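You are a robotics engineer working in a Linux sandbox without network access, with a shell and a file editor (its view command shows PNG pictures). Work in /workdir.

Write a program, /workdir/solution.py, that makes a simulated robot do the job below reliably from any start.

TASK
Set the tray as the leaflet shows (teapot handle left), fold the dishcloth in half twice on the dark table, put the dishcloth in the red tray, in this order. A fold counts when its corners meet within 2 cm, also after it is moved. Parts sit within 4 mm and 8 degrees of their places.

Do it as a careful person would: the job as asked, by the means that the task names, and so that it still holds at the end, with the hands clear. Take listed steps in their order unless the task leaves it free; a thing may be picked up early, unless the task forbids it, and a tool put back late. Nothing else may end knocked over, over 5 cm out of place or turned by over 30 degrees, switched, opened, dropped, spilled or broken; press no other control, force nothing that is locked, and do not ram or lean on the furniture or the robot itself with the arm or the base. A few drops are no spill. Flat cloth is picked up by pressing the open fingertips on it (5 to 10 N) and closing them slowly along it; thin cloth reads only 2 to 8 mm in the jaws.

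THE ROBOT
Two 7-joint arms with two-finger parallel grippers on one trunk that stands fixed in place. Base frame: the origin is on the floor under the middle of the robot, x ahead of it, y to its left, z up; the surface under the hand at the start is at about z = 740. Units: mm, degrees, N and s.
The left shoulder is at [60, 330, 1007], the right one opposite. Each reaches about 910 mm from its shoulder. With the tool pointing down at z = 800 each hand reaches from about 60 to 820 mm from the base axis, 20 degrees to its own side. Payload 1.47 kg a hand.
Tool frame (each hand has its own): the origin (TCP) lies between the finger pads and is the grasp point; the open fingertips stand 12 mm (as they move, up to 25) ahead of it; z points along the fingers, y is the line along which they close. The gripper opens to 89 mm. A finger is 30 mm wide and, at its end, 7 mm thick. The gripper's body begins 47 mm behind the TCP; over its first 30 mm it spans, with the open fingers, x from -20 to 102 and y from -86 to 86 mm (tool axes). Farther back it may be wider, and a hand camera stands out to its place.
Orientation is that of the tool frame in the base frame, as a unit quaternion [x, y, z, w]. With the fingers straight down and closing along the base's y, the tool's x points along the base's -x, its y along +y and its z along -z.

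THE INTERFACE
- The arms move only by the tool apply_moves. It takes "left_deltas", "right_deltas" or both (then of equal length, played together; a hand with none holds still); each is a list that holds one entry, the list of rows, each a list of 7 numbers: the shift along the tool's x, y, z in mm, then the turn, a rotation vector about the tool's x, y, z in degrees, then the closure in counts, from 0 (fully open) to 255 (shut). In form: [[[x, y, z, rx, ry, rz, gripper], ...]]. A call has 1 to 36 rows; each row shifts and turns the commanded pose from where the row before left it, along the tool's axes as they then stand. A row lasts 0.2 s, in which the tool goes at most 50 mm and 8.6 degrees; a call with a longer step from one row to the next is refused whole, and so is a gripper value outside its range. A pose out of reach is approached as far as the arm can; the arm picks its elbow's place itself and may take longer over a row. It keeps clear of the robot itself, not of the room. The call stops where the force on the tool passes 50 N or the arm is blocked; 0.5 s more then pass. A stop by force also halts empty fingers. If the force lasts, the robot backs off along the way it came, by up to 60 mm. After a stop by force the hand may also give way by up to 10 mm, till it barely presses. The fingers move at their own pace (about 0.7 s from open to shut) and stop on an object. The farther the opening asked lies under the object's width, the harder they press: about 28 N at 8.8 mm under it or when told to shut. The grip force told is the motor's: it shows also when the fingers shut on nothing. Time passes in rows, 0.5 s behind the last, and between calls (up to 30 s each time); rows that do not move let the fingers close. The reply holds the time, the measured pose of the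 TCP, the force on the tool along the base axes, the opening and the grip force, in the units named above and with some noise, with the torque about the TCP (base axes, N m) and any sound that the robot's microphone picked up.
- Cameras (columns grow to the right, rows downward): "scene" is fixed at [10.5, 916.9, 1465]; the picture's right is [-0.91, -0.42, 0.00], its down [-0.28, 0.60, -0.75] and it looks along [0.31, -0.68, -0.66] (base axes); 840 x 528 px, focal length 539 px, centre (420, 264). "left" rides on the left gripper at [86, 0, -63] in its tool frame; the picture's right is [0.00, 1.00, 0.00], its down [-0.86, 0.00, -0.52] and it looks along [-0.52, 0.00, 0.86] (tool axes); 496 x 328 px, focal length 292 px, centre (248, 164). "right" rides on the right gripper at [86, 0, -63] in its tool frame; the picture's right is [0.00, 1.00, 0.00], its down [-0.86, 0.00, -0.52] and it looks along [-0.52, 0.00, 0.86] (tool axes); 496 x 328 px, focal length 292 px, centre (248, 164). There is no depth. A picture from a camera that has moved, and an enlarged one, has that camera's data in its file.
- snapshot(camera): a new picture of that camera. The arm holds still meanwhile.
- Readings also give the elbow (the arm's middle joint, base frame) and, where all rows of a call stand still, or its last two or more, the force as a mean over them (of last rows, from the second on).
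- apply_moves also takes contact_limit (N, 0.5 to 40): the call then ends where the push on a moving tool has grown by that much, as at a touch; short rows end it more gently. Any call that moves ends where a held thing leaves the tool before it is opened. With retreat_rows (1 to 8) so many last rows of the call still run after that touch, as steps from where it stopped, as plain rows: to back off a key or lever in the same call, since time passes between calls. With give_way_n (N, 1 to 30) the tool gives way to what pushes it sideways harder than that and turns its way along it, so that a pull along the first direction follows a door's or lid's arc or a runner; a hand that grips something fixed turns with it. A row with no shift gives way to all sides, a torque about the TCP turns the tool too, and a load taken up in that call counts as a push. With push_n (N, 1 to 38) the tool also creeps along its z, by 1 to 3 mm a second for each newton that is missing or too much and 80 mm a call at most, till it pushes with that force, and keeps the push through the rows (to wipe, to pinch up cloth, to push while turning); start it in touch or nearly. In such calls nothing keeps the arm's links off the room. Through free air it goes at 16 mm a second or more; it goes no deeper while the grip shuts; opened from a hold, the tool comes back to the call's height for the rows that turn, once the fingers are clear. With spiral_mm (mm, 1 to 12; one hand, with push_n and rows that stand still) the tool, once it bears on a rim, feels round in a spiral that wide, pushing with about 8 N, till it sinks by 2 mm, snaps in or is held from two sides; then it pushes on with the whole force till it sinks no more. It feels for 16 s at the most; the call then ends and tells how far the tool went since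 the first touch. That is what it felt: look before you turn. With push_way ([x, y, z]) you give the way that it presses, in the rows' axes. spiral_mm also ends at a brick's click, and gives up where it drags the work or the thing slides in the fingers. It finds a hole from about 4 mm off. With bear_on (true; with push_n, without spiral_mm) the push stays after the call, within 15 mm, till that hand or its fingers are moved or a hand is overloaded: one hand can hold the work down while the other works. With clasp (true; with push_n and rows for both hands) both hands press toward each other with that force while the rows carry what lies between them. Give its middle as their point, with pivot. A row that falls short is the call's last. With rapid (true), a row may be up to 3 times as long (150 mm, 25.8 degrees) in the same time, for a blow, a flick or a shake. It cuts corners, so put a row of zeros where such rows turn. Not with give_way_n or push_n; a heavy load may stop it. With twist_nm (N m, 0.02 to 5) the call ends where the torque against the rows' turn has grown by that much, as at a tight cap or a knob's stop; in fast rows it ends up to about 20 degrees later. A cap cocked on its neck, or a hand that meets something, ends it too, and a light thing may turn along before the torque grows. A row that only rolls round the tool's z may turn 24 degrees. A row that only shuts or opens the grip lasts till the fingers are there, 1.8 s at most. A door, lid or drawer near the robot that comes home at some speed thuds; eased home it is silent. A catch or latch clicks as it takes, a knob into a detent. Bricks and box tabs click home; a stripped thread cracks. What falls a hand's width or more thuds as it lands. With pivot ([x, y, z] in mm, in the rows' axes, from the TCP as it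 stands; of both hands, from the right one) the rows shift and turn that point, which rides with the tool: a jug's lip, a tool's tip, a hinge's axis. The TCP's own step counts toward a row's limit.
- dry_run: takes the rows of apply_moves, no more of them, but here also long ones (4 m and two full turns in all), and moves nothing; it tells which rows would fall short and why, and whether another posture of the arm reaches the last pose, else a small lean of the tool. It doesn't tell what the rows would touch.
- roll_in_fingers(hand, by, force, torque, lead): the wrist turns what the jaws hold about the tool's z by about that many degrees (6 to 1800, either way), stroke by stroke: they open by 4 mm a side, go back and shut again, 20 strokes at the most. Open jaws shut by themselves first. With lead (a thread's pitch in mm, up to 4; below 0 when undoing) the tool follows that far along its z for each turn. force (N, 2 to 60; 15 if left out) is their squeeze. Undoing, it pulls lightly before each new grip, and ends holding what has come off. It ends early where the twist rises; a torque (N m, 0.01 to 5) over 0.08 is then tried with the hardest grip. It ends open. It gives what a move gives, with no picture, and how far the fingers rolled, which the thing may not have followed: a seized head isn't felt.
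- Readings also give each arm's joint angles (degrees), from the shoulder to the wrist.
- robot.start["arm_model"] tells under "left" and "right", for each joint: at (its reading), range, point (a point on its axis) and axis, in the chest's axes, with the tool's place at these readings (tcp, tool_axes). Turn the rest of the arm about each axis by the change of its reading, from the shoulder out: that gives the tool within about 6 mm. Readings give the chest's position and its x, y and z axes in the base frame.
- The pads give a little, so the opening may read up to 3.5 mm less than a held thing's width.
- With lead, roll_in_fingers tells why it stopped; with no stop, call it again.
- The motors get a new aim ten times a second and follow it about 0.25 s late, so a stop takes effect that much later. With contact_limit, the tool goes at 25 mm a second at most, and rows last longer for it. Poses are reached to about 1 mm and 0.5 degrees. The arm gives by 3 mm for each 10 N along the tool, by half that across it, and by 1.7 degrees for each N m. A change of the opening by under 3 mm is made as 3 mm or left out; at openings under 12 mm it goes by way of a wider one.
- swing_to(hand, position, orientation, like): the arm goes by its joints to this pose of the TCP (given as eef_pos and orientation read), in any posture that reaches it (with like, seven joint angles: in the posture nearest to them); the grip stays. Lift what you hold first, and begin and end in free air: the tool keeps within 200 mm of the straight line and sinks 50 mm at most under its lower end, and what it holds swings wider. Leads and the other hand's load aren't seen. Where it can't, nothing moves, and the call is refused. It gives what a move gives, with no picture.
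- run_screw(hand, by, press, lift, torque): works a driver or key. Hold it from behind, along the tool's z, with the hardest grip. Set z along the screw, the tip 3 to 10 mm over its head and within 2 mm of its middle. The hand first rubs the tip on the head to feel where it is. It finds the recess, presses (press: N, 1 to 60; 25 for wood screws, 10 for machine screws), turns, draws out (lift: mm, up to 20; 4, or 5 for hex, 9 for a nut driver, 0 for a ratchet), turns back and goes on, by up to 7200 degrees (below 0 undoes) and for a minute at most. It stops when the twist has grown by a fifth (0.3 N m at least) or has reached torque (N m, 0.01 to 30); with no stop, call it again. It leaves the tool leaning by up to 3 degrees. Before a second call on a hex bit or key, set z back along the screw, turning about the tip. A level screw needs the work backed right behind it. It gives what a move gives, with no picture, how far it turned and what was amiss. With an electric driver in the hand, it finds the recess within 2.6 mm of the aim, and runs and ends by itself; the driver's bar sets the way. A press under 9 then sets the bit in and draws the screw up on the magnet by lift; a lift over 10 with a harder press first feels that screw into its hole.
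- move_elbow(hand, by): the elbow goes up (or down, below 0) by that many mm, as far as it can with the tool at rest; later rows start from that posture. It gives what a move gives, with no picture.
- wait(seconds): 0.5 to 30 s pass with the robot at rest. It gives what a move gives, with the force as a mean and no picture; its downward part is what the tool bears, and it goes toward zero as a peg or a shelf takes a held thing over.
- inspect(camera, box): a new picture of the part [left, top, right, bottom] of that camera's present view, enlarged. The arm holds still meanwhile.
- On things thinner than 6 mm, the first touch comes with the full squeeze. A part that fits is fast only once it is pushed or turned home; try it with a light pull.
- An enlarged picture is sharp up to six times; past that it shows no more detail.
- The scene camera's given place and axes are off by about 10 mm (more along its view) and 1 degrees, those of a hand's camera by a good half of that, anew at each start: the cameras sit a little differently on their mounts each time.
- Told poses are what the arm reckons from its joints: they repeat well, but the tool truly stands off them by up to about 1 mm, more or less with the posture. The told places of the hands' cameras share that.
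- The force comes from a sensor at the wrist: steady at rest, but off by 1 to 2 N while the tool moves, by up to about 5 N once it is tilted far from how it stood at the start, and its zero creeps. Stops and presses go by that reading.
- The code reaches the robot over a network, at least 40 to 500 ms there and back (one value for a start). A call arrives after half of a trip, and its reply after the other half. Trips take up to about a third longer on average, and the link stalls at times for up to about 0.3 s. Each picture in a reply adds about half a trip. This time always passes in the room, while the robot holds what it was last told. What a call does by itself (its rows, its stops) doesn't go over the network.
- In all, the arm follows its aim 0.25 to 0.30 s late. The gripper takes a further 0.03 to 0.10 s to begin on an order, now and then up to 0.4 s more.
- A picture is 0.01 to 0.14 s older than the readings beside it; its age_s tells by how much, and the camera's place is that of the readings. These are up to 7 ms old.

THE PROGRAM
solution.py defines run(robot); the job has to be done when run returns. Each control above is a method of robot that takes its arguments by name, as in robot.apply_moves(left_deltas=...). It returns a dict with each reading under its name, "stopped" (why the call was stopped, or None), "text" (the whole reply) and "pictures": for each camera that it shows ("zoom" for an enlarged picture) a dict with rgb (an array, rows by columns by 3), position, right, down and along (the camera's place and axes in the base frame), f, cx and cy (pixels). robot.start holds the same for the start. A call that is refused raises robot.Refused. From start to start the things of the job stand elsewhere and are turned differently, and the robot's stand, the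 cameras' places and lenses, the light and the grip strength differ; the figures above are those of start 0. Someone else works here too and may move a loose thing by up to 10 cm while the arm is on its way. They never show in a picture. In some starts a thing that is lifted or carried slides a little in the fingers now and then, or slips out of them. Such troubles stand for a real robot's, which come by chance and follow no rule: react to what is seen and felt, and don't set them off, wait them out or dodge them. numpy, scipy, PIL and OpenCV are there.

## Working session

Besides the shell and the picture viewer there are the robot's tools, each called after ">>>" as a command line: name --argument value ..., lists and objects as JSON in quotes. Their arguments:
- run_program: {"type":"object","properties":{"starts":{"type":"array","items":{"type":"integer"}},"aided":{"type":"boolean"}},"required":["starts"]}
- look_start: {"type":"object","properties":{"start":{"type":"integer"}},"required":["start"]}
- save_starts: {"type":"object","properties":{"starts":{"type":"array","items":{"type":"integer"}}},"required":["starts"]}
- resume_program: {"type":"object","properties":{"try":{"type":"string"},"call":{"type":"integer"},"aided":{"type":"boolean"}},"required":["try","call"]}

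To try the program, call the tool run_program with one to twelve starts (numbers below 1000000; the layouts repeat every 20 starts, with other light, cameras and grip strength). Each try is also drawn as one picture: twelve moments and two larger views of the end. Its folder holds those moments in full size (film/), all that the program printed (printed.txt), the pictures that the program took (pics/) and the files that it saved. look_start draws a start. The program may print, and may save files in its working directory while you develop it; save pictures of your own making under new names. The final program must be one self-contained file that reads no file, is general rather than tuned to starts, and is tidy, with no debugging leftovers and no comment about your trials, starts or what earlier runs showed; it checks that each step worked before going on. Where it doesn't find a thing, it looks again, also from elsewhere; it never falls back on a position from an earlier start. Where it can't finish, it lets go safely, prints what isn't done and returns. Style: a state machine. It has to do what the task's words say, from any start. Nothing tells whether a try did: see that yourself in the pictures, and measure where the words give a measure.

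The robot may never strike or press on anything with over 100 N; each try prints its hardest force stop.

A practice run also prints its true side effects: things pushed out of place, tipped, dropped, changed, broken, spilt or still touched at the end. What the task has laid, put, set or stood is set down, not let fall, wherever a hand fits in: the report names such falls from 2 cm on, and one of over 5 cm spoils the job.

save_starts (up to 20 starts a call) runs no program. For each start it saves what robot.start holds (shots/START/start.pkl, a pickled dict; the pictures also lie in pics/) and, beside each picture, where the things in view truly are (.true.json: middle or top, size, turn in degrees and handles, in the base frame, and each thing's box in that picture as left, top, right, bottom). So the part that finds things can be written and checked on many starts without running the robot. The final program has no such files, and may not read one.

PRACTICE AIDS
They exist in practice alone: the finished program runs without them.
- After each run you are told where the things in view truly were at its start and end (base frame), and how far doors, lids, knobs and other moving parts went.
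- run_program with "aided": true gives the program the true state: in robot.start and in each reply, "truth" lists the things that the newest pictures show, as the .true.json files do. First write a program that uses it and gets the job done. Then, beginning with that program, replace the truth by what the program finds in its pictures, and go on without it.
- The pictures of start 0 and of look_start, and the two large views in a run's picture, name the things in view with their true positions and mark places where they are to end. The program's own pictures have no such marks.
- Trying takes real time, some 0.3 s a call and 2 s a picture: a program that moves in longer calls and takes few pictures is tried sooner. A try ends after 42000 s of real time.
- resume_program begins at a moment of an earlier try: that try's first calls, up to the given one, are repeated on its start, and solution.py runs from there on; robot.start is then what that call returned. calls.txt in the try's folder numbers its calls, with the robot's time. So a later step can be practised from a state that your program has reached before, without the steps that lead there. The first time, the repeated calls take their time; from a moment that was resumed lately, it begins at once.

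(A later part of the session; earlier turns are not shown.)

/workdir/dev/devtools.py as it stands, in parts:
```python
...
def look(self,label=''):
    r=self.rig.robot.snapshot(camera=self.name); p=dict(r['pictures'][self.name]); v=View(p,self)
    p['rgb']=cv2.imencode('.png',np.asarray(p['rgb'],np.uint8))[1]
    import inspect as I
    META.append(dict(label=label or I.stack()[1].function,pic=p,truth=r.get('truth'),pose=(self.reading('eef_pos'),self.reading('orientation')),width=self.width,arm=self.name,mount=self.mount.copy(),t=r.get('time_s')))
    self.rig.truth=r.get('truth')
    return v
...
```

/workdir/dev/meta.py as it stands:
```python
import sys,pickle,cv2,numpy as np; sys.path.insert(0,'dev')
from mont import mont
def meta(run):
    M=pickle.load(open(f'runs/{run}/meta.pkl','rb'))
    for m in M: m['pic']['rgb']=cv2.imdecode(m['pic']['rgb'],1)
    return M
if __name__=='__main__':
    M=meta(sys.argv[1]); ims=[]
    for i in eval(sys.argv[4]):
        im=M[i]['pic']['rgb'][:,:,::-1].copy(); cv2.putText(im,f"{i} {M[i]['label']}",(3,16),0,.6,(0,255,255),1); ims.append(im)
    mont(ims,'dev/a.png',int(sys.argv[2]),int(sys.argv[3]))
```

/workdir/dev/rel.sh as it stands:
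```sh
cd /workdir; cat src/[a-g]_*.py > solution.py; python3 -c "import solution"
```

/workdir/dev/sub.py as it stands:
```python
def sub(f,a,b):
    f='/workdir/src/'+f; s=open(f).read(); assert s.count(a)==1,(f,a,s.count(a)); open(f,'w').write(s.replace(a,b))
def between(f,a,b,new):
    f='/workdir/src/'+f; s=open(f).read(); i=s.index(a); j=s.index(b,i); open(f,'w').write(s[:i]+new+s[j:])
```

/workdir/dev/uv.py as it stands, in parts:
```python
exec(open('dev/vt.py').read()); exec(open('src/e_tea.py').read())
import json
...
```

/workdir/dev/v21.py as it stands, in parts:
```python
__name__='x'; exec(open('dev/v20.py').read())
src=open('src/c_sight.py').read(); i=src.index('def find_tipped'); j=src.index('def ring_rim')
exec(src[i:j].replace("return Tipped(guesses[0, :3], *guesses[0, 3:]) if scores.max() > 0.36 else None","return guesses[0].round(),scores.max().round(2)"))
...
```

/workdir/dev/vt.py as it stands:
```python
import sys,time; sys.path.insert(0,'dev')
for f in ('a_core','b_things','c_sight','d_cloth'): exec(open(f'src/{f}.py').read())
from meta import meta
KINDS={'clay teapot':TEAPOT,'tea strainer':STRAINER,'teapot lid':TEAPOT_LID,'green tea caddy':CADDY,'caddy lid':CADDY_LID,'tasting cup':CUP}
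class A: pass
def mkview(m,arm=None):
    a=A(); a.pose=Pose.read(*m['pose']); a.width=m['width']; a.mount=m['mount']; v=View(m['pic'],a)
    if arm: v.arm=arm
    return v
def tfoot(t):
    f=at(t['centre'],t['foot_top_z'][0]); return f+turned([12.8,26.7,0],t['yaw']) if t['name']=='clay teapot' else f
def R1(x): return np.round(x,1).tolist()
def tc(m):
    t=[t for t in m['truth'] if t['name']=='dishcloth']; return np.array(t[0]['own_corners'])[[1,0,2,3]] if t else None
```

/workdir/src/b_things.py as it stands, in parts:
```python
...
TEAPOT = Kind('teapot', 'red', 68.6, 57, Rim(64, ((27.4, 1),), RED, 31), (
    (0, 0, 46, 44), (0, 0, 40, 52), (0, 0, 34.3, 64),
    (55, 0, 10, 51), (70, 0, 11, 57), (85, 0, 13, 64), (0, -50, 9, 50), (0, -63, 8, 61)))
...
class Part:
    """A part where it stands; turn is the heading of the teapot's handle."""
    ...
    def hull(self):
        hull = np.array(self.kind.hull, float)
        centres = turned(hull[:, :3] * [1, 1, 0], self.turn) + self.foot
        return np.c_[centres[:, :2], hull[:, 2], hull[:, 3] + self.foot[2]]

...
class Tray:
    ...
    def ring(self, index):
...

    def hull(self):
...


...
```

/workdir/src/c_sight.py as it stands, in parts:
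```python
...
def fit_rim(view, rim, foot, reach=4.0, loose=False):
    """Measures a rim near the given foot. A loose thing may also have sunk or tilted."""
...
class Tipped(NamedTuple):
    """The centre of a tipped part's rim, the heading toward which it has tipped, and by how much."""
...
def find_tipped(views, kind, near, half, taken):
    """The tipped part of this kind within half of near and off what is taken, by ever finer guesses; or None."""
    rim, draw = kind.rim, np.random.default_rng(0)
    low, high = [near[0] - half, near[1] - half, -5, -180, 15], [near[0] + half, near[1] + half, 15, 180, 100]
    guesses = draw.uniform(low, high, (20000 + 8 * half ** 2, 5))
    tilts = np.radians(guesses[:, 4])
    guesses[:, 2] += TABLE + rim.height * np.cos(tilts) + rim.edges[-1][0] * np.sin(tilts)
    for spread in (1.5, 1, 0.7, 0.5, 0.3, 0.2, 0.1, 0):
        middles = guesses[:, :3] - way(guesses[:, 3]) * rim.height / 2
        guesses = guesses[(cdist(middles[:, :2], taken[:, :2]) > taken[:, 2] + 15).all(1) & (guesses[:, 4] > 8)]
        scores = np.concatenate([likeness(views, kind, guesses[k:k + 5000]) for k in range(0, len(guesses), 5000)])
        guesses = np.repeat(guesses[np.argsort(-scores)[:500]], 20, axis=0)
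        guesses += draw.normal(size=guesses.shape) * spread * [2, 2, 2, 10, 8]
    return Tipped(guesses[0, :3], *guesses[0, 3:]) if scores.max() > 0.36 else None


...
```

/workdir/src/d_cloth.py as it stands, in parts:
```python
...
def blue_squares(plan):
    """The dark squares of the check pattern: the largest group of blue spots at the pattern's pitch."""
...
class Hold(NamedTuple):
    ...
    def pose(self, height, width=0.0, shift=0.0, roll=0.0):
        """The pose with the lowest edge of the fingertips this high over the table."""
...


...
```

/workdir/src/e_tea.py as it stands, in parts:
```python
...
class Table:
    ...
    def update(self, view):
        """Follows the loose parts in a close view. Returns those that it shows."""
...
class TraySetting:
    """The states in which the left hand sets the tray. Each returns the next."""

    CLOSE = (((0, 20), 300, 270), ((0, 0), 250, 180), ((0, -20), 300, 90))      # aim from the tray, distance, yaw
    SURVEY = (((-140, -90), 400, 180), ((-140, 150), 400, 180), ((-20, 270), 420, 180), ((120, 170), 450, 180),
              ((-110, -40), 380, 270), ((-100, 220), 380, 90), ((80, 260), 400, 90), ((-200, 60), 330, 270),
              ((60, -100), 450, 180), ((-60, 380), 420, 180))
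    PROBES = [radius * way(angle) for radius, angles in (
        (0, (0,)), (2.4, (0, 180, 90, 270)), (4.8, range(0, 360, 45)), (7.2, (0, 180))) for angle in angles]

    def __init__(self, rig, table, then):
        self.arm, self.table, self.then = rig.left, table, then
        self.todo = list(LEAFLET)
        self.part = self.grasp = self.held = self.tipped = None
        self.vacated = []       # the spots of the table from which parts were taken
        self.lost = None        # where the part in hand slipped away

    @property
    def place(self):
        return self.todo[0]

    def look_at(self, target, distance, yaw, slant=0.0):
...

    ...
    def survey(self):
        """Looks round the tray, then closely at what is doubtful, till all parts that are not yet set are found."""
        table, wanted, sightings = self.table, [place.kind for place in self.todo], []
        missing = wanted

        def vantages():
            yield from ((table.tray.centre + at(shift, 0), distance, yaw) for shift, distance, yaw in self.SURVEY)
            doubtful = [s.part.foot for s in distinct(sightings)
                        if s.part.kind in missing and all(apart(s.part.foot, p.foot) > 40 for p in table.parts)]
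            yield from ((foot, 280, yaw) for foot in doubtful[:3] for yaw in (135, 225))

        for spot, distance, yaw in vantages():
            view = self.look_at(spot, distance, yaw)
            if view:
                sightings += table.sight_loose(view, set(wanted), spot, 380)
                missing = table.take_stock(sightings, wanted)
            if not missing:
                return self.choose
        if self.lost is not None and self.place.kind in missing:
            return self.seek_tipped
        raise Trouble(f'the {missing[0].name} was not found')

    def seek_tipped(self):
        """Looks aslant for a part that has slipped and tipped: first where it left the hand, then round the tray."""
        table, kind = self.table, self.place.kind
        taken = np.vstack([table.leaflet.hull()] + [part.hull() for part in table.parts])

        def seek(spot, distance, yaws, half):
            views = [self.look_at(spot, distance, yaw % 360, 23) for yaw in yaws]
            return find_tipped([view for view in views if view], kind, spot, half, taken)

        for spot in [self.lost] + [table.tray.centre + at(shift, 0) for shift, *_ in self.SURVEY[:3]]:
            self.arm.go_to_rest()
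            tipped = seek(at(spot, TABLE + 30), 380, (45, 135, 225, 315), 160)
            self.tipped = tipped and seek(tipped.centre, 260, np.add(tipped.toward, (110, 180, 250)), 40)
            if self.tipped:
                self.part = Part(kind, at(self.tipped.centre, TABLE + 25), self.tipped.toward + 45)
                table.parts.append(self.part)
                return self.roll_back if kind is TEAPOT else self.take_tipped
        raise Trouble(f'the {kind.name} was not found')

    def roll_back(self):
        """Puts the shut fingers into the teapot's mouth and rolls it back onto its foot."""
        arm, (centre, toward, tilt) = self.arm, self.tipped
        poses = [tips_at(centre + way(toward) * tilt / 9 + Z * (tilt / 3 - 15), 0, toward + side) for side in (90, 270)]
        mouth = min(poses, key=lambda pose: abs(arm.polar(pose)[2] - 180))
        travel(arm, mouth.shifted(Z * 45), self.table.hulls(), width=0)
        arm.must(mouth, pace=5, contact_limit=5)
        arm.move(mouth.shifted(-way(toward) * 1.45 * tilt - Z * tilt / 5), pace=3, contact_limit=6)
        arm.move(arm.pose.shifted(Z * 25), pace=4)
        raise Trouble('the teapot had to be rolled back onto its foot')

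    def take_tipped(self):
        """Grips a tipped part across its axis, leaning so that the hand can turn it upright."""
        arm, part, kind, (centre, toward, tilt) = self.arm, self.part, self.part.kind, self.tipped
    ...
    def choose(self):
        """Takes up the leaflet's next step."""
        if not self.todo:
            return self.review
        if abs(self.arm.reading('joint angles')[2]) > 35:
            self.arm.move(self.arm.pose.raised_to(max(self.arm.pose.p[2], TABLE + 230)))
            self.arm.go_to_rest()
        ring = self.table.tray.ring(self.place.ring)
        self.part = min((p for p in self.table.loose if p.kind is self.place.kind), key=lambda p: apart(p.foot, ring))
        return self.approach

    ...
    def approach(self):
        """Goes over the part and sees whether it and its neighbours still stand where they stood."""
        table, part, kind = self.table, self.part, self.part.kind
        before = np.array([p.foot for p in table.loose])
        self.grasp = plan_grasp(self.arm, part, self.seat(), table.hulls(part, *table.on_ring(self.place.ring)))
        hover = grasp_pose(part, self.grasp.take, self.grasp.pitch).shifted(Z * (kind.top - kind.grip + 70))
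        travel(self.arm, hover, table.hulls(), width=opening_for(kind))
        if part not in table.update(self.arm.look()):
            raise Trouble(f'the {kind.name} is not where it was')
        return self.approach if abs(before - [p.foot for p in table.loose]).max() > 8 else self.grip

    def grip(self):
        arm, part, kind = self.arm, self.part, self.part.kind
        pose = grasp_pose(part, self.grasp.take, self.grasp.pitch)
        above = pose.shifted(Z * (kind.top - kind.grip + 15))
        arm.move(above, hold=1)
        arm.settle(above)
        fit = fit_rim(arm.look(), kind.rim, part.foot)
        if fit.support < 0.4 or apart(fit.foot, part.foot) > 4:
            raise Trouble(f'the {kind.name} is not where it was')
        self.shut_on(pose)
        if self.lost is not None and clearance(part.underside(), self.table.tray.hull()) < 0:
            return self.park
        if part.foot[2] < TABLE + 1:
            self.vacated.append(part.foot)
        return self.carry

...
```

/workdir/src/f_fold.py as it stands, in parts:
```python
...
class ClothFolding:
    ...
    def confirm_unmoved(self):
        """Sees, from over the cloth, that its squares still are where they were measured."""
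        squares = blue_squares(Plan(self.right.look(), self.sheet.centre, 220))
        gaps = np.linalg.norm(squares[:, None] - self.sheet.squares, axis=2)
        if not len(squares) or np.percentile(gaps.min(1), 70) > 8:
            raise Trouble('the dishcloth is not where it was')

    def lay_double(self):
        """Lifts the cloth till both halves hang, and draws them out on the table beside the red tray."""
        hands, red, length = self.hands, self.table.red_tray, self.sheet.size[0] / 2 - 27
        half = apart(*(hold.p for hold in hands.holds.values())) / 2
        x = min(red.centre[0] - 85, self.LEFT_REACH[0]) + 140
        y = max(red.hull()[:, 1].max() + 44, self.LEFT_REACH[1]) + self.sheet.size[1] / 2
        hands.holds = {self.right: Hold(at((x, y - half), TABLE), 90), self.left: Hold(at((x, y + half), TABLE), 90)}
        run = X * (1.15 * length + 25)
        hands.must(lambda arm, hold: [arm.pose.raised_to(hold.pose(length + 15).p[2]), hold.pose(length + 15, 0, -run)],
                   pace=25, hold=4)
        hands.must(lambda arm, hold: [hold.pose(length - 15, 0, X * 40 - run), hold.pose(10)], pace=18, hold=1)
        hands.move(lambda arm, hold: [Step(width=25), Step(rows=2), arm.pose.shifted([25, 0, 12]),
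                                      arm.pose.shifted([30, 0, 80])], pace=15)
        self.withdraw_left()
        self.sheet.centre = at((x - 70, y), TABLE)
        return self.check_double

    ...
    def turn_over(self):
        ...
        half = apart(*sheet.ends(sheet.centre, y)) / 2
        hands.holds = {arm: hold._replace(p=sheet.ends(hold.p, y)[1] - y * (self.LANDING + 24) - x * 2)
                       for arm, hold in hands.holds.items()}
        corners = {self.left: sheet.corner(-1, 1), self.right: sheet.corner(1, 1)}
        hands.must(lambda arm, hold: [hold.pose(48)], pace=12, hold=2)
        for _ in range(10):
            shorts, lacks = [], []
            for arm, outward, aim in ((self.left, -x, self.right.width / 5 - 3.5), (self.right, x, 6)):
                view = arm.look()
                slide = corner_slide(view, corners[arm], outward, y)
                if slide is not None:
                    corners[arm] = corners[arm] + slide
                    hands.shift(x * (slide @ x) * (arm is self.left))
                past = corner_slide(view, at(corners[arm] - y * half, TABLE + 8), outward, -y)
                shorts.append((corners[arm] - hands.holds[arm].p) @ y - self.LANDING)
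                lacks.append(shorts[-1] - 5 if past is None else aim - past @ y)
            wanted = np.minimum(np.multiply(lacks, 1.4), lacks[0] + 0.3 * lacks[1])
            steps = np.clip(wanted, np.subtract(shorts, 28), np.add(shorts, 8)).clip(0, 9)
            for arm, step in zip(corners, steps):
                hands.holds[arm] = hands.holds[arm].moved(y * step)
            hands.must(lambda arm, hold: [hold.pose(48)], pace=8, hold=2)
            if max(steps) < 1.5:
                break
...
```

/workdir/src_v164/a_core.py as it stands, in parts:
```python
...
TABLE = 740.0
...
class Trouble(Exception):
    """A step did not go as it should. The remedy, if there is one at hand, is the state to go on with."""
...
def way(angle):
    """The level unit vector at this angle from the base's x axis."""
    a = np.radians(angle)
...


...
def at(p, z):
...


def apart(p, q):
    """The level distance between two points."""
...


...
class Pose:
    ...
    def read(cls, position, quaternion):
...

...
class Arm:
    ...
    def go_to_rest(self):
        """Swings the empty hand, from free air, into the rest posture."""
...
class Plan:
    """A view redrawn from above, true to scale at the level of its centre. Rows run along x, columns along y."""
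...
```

View /workdir/dev/a.png

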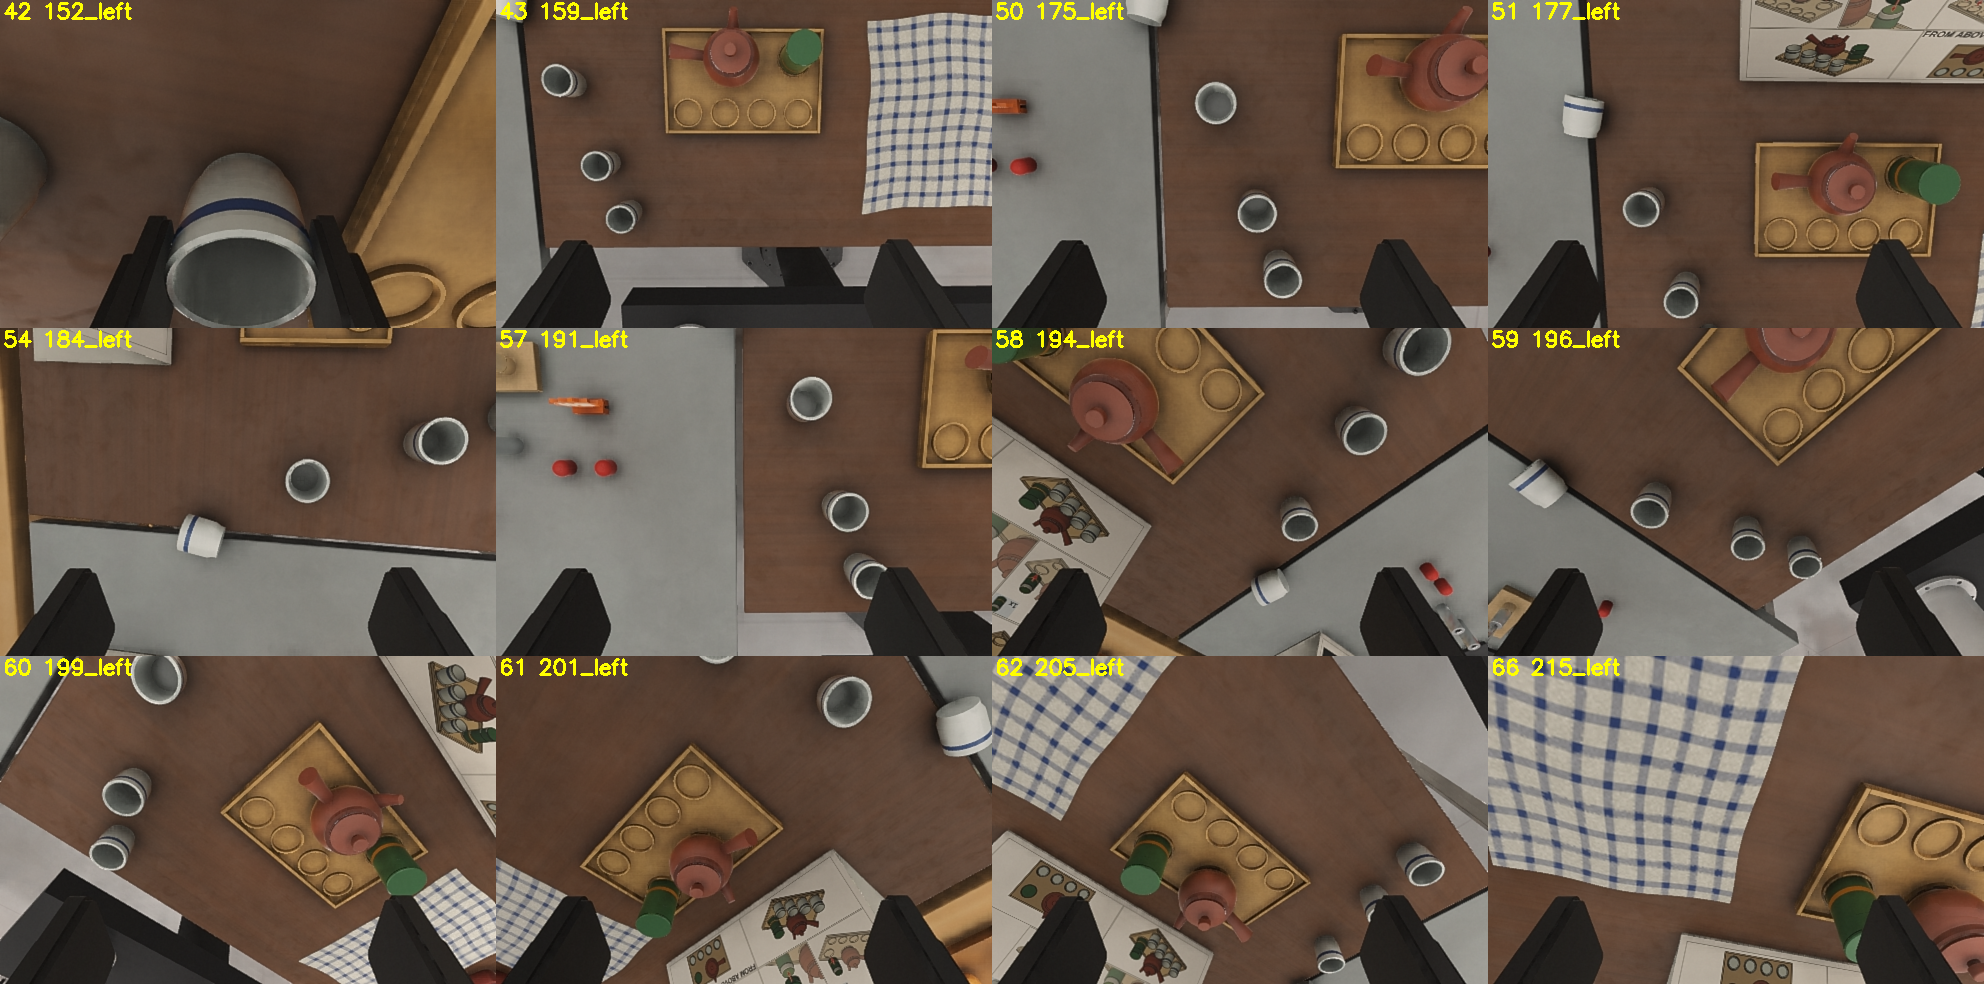

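```bash
cd /workdir && cp -r src src_v165 && cat > dev/e13.py <<'E'
import sys; sys.path.insert(0,'dev')
from sub import *
sub('c_sight.py','''    """The tipped part of this kind within half of near and off what is taken, by ever finer guesses; or None."""''',
 '''    """The likeliest tipped part within half of near and off what is taken, by ever finer guesses, and its score."""''')
sub('c_sight.py','''    return Tipped(guesses[0, :3], *guesses[0, 3:]) if scores.max() > 0.36 else None''',
 '''    return Tipped(guesses[0, :3], *guesses[0, 3:]), scores.max()''')
sub('e_tea.py','''        self.lost = None        # where the part in hand slipped away
''','''        self.lost = None        # where the part in hand slipped away
        self.missed = None      # the kind of part that the last survey did not find
        self.sought = []        # the neighbours that got a look of their own in this step
''')
between('e_tea.py','''            if not missing:
                return self.choose
''','''    def roll_back(self):''','''            if not missing:
                self.missed = None
                return self.choose
        again, self.missed = self.missed is missing[0], missing[0]
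        if again or self.lost is not None:
            return self.seek_tipped
        raise Trouble(f'the {self.missed.name} was not found')

    def seek_tipped(self):
        """Looks aslant for a part that has tipped and may have rolled: where it left the hand, then round the tray."""
        table, kind = self.table, self.missed
        things = np.vstack([table.leaflet.hull()] + [part.hull() for part in table.parts])

        def seek(spot, distance, yaws, half):
            views = list(filter(None, [self.look_at(spot, distance, yaw % 360, 23) for yaw in yaws]))
            cloth = [(x, y, 10, z) for view in views for x, y, z in blue_squares(Plan(view, at(spot, TABLE), 280))]
            return find_tipped(views, kind, spot, half, np.vstack([things, *cloth])) if views else (None, 0)

        spots = [table.tray.centre + at(shift, 0) for shift in self.QUARTERS]
        if self.lost is not None:
            spots = sorted(spots + [self.lost], key=lambda spot: apart(spot, self.lost))
        self.tipped, best = None, 0.36
        for spot in spots:
            self.arm.go_to_rest()
            tipped, score = seek(at(spot, TABLE + 30), 380, (45, 135, 225, 315), 160)
            if score > 0.36:
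                tipped, score = seek(tipped.centre, 260, np.add(tipped.toward, (110, 180, 250)), 40)
            if score > best:
                self.tipped, best = tipped, score
            if best > 0.55:
                break
        if not self.tipped:
            raise Trouble(f'the {kind.name} was not found')
        self.part = Part(kind, at(self.tipped.centre, TABLE + 25), self.tipped.toward + 45)
        table.parts.append(self.part)
        return self.roll_back if kind is TEAPOT else self.take_tipped

''')
sub('e_tea.py','''    PROBES = [radius''','''    QUARTERS = ((-140, 0), (-140, 290), (150, 290), (150, 0), (-100, -290))
    PROBES = [radius''')
sub('e_tea.py','''        ring = self.table.tray.ring(self.place.ring)
        self.part = min(''','''        ring, self.sought = self.table.tray.ring(self.place.ring), []
        self.part = min(''')
sub('e_tea.py','''        if part not in table.update(self.arm.look()):
            raise Trouble(f'the {kind.name} is not where it was')
        return self.approach if abs(before - [p.foot for p in table.loose]).max() > 8 else self.grip
''','''        view = self.arm.look()
        if part not in table.update(view):
            raise Trouble(f'the {kind.name} is not where it was')
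        moved = abs(before - [p.foot for p in table.loose]).max() > 8
        return self.approach if self.seek_neighbour(view) or moved else self.grip

    def seek_neighbour(self, view):
        """Looks from above for a loose part that this view should show, but doesn't. Tells whether there was one."""
        for other in self.table.loose:
            fit = fit_rim(view, other.kind.rim, other.foot)
            if other not in self.sought + [self.part] and fit.seen > 0.3 and fit.support < 0.35:
                self.sought.append(other)
                view = self.look_at(other.foot, 340, 180)
                if not view or other not in self.table.update(view):
                    raise Trouble(f'the {other.kind.name} is not where it was')
                return True
        return False
''')
sub('e_tea.py','''        fit = fit_rim(arm.look(), kind.rim, part.foot)
        if fit.support < 0.4 or apart(fit.foot, part.foot) > 4:
            raise Trouble(f'the {kind.name} is not where it was')
''','''        view = arm.look()
        fit = fit_rim(view, kind.rim, part.foot)
        if fit.support < 0.4 or apart(fit.foot, part.foot) > 4:
            raise Trouble(f'the {kind.name} is not where it was')
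        if self.seek_neighbour(view):
            return self.approach
''')
between('f_fold.py','''        """Sees, from over the cloth, that its squares''','''    def lay_double(self):''','''        """Sees, from over the cloth, that its squares still are where they were measured, however it billows."""
        view = self.right.look()
        for billow in (0, 6, 12):
            squares = blue_squares(Plan(view, self.sheet.centre + Z * billow, 220))
            if len(squares) and np.percentile(cdist(squares[:, :2], self.sheet.squares[:, :2]).min(1), 70) < 8:
                return
        raise Trouble('the dishcloth is not where it was')

''')
E
cat dev/sub.py; python3 dev/e13.py; diff -r src src_v165 | grep -c '^[<>]'; grep -n "def roll_back" -B4 src/e_tea.py;  grep -n "def lay_double" -B4 src/f_fold.py; cat dev/devtools.py dev/hook.py dev/pars.py
```

```text
def sub(f,a,b):
    f='/workdir/src/'+f; s=open(f).read(); assert s.count(a)==1,(f,a,s.count(a)); open(f,'w').write(s.replace(a,b))
def between(f,a,b,new):
    f='/workdir/src/'+f; s=open(f).read(); i=s.index(a); j=s.index(b,i); open(f,'w').write(s[:i]+new+s[j:])
88
225-        self.part = Part(kind, at(self.tipped.centre, TABLE + 25), self.tipped.toward + 45)
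226-        table.parts.append(self.part)
227-        return self.roll_back if kind is TEAPOT else self.take_tipped
228-
229:    def roll_back(self):
142-            if len(squares) and np.percentile(cdist(squares[:, :2], self.sheet.squares[:, :2]).min(1), 70) < 8:
143-                return
144-        raise Trouble('the dishcloth is not where it was')
145-
146:    def lay_double(self):


import pickle
META=[]
def log(*a):
    with open('log.txt','a') as f: print(*[np.round(x,1).tolist() if isinstance(x,(np.ndarray,float,np.floating)) else x for x in a],file=f)
TRUTH={}
_look=Arm.look
def look(self,label=''):
    r=self.rig.robot.snapshot(camera=self.name); p=dict(r['pictures'][self.name]); v=View(p,self)
    p['rgb']=cv2.imencode('.png',np.asarray(p['rgb'],np.uint8))[1]
    import inspect as I
    META.append(dict(label=label or I.stack()[1].function,pic=p,truth=r.get('truth'),pose=(self.reading('eef_pos'),self.reading('orientation')),width=self.width,arm=self.name,mount=self.mount.copy(),t=r.get('time_s')))
    self.rig.truth=r.get('truth')
    return v
Arm.look=look
def dump(): pickle.dump(META,open('meta.pkl','wb'))
_move=Rig.move
def move(self,paths,*a,**k):
    s=_move(self,paths,*a,**k)
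    if s and 'left the tool' not in s and ('contact_limit' not in k or 'short' in s): log('STOP',self.reply['time_s'],s[:120],[(m.name,m.pose.p.round().tolist(),np.round(m.reading('joint angles')).tolist()) for m in paths],[l[:150] for l in self.reply['text'].split('\n') if 'reach' in l])
    for l in self.reply['text'].split('\n'):
        if 'sound' in l.lower() or 'thud' in l or 'click' in l: log('SOUND',self.reply['time_s'],l[:100])
    return s
Rig.move=move
KINDS={'clay teapot':TEAPOT,'tea strainer':STRAINER,'teapot lid':TEAPOT_LID,'green tea caddy':CADDY,'caddy lid':CADDY_LID,'tasting cup':CUP}
G={}
def tfoot(t):
    f=at(t['centre'],t['foot_top_z'][0]); return f+turned([12.8,26.7,0],t['yaw']) if t['name']=='clay teapot' else f
def terr(rig,part):
    T=[t for t in rig.truth or [] if KINDS.get(t['name']) is part.kind]
    if not T: return None
    t=min(T,key=lambda t:apart(tfoot(t),part.foot)); return np.round(part.foot-tfoot(t),1).tolist()+([round(wrap(part.turn-t['yaw']+90))] if part.kind is TEAPOT else [])+[t.get('tilt')]
def corners(rig):
    rig.reply=rig.robot.wait(seconds=.5)
    t=[t for t in rig.reply['truth'] if t['name']=='dishcloth'] or [t for t in rig.truth if t['name']=='dishcloth']
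    return np.array(t[0]['own_corners'])[[1,0,2,3]],t[0]
def rep(rig,tag):
    c,t=corners(rig); d=np.linalg.norm(c[:,None]-c,axis=2); d2=np.linalg.norm((c[:,None]-c)[...,:2],axis=2)
    mv='' if 'NL' not in G or np.linalg.norm(c[1]-G['NL'])>60 else '(%d %d)'%tuple((c[1]-G['NL'])[:2]); G['NL']=c[1]
    log(tag+mv,'|'.join(' '.join(str(int(round(v))) for v in q) for q in c[[0,2,3]]-c[1]),*(('max',int(d.max()),int(d2.max())) if tag[0]!=' ' else ())); return c
ZS=[]
def shot(view,c,half,label):
    p=Plan(view,c,half,half/120); im=np.ascontiguousarray((p.rgb*(.4+.6*p.seen[...,None]))[::-1,::-1,::-1][:240,:240]).astype(np.uint8)
    cv2.putText(im,label,(3,18),0,.6,(0,255,255),2); ZS.append(im); cv2.imwrite('z.png',np.hstack(ZS))
LAST={}
_look2=Arm.look
def look2(self,label=''):
    import inspect as I
    LAST[self.name]=v=_look2(self,label or I.stack()[1].function); return v
Arm.look=look2
_fc=corner_slide
CS=[]
def corner_slide(view,near,x,y):
    c=_fc(view,near,x,y); CS.append(c); return c
_cs=cloth_share
def cloth_share(view,*a):
    c=_cs(view,*a); log(' w',view.arm.width,view.arm.rig.right.width,'sh',int(100*c)); return c
_gb=EdgeGrip.give_back
def gb(self):
    log(' BAD',self.rig.left.width,self.rig.right.width); self.rig.left.look('bad'); self.rig.right.look('bad'); _gb(self)
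EdgeGrip.give_back=gb
NOTE=rep
RV=[]
def REVIEW(part,fits,ring):
    RV.append((min(f.support for f in fits),apart(np.mean([f.foot for f in fits],0),ring),apart(fits[0].foot,fits[-1].foot)))
_mv2=Rig.move; PUTS=[]
def move2(self,paths,*a,**k):
    s=_mv2(self,paths,*a,**k)
    if k.get('contact_limit')==5: PUTS.append(round(self.left.pose.p[2]-paths[self.left][0].p[2]-16))
    if G.get('state')=='smooth':
        G['n']+=1
        pass
    return s
Rig.move=move2
def after(job,n):
    table=job.table; rig=job.rig if hasattr(job,'rig') else job.arm.rig; L,R=rig.left,rig.right
    if n=='grip': G['f0']=job.held.foot
    if n=='carry':
        e=terr(rig,job.held.now())
        if e and (np.linalg.norm(e[:3])>2.8 or e[-1]>2) or (G['f0']!=job.held.foot).any(): log('slide',job.part.kind.name,len(META),job.held.foot-G['f0'],'err',e)
    if n=='check':
        e=terr(rig,replace(job.part,foot=at(min((table.tray.ring(k) for k in range(6)),key=lambda r:apart(r,job.part.foot)),job.part.foot[2]),turn=90))
        if e and (np.linalg.norm(e[:3])>2.8 or e[-1]>1): log('off',job.part.kind.name,e)
    if n=='take_stack': log(' bw',R.width)
    if n=='lay_in_tray': rep(rig,' laid')
    if n=='review': log('TEA',int(rig.reply['time_s']))
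    if n=='check_double': c,_=corners(rig); G['NL']=c[1]; log('e1',(c[:2]-c[2:]).astype(int)[:,:2].ravel().tolist(),job.sheet.size.round())
    
    if n=='turn_over' and CS:
        k=np.array([[99]*3 if c is None else c for c in CS]); CS.clear(); log(' cr',*k[1::4,1].round(),'/',*k[3::4,1].round(),*(['lost',*np.nonzero(k[::2,1]==99)[0]] if (k[::2,1]==99).any() else [])); rep(rig,' down')
    if n in('check_stack','check_in_tray'):
        c=rep(rig,n[-5:].upper()); s=job.sheet; log(' sz',*s.size.round(),'st',*job.stagger()[:2].round(),'gap',int(job.corner_gap())); shot(LAST['right'],s.centre,125,n[-5:])
def hook(cls,n):
    import functools,traceback
    f=getattr(cls,n)
    @functools.wraps(f)
    def g(job):
        G['state']=n; G['n']=0; rig=job.rig if hasattr(job,'rig') else job.arm.rig
        if n=='survey' and CLOTH_ONLY:
            t=job.table; hl=t.hulls; t.hulls=lambda *a,**k:np.vstack([hl(*a,**k),[[t.tray.centre[0]-150,t.tray.centre[1]-60,130,815]]]); rig.left.go_to_rest(); job.todo=[]; return job.then
        try: r=f(job)
        except Trouble as e:
            log('TROUBLE',n,str(e)[:90],int(rig.reply['time_s']),'pic',len(META),rig.left.width,rig.right.width,(job.part and terr(rig,job.part)) if cls is TraySetting else job.sheet and job.sheet.size)
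            if cls is ClothFolding and job.sheet:
                shot(LAST['right'],job.sheet.centre,200,n)
                if n in('check_stack','check_in_tray'): after(job,n)
            raise
        except Exception: log(traceback.format_exc()[-700:]); raise
        try: after(job,n)
        except Exception: log('HOOK',traceback.format_exc()[-400:])
        return r
    setattr(cls,n,g)
import inspect as _I
for cls in (TraySetting,ClothFolding):
    for n,f in list(vars(cls).items()):
        if _I.isfunction(f) and len(_I.signature(f).parameters)==1 and ('return self.' in _I.getsource(f) or n in ('park','roll_back')) and n not in('is_neat','seat','stagger'): hook(cls,n)
_run=run
def run(robot):
    par=PARS[int(robot.start['pictures']['scene']['position'][0]*10)%len(PARS)]; globals().update(par)
    if len(PARS)>1: log('PAR',*par.values())
    try: _run(robot)
    except Exception: pass
    finally: dump()
CLOTH_ONLY=False
PARS=[{}]
PATIENCE=3
```

```bash
cd /workdir && cat > dev/v22.py <<'E'
exec(open('dev/vt.py').read())
import glob
n=k=0; out=[]
for d in sorted(glob.glob('runs/163_*'))[:8]:
    M=meta(d[5:])
    for i,m in enumerate(M):
        if m['label'] in('approach','grip') and m['width']>20:
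            v=mkview(m); n+=1; T=[t for t in m['truth'] if t['name'] in KINDS and abs(t['foot_top_z'][0]-740)<1.5]
            for t in T:
                f=tfoot(t)
                if apart(f,v.pose.p)<25: continue
                fit=fit_rim(v,KINDS[t['name']].rim,f)
                if fit.seen>0.3:
                    k+=1
                    if fit.support<0.35: print(d[-2:],i,m['label'],t['name'],round(fit.seen,2),round(fit.support,2))
                    for a in (0,90,180,270):
                        g=fit_rim(v,KINDS[t['name']].rim,f+70*way(a))
                        if g.seen>0.3: out.append(g.support)
print(n,k,np.percentile(out,[50,75,90,95,99]).round(2))
E
python3 dev/v22.py
```

```text
38 41 grip tasting cup 1.0 0.3
140 113 [0.   0.17 0.26 0.32 0.38]
```

```bash
cd /workdir && sh dev/rel.sh && awk 'length>120' solution.py | wc -l
```

```text
0
```

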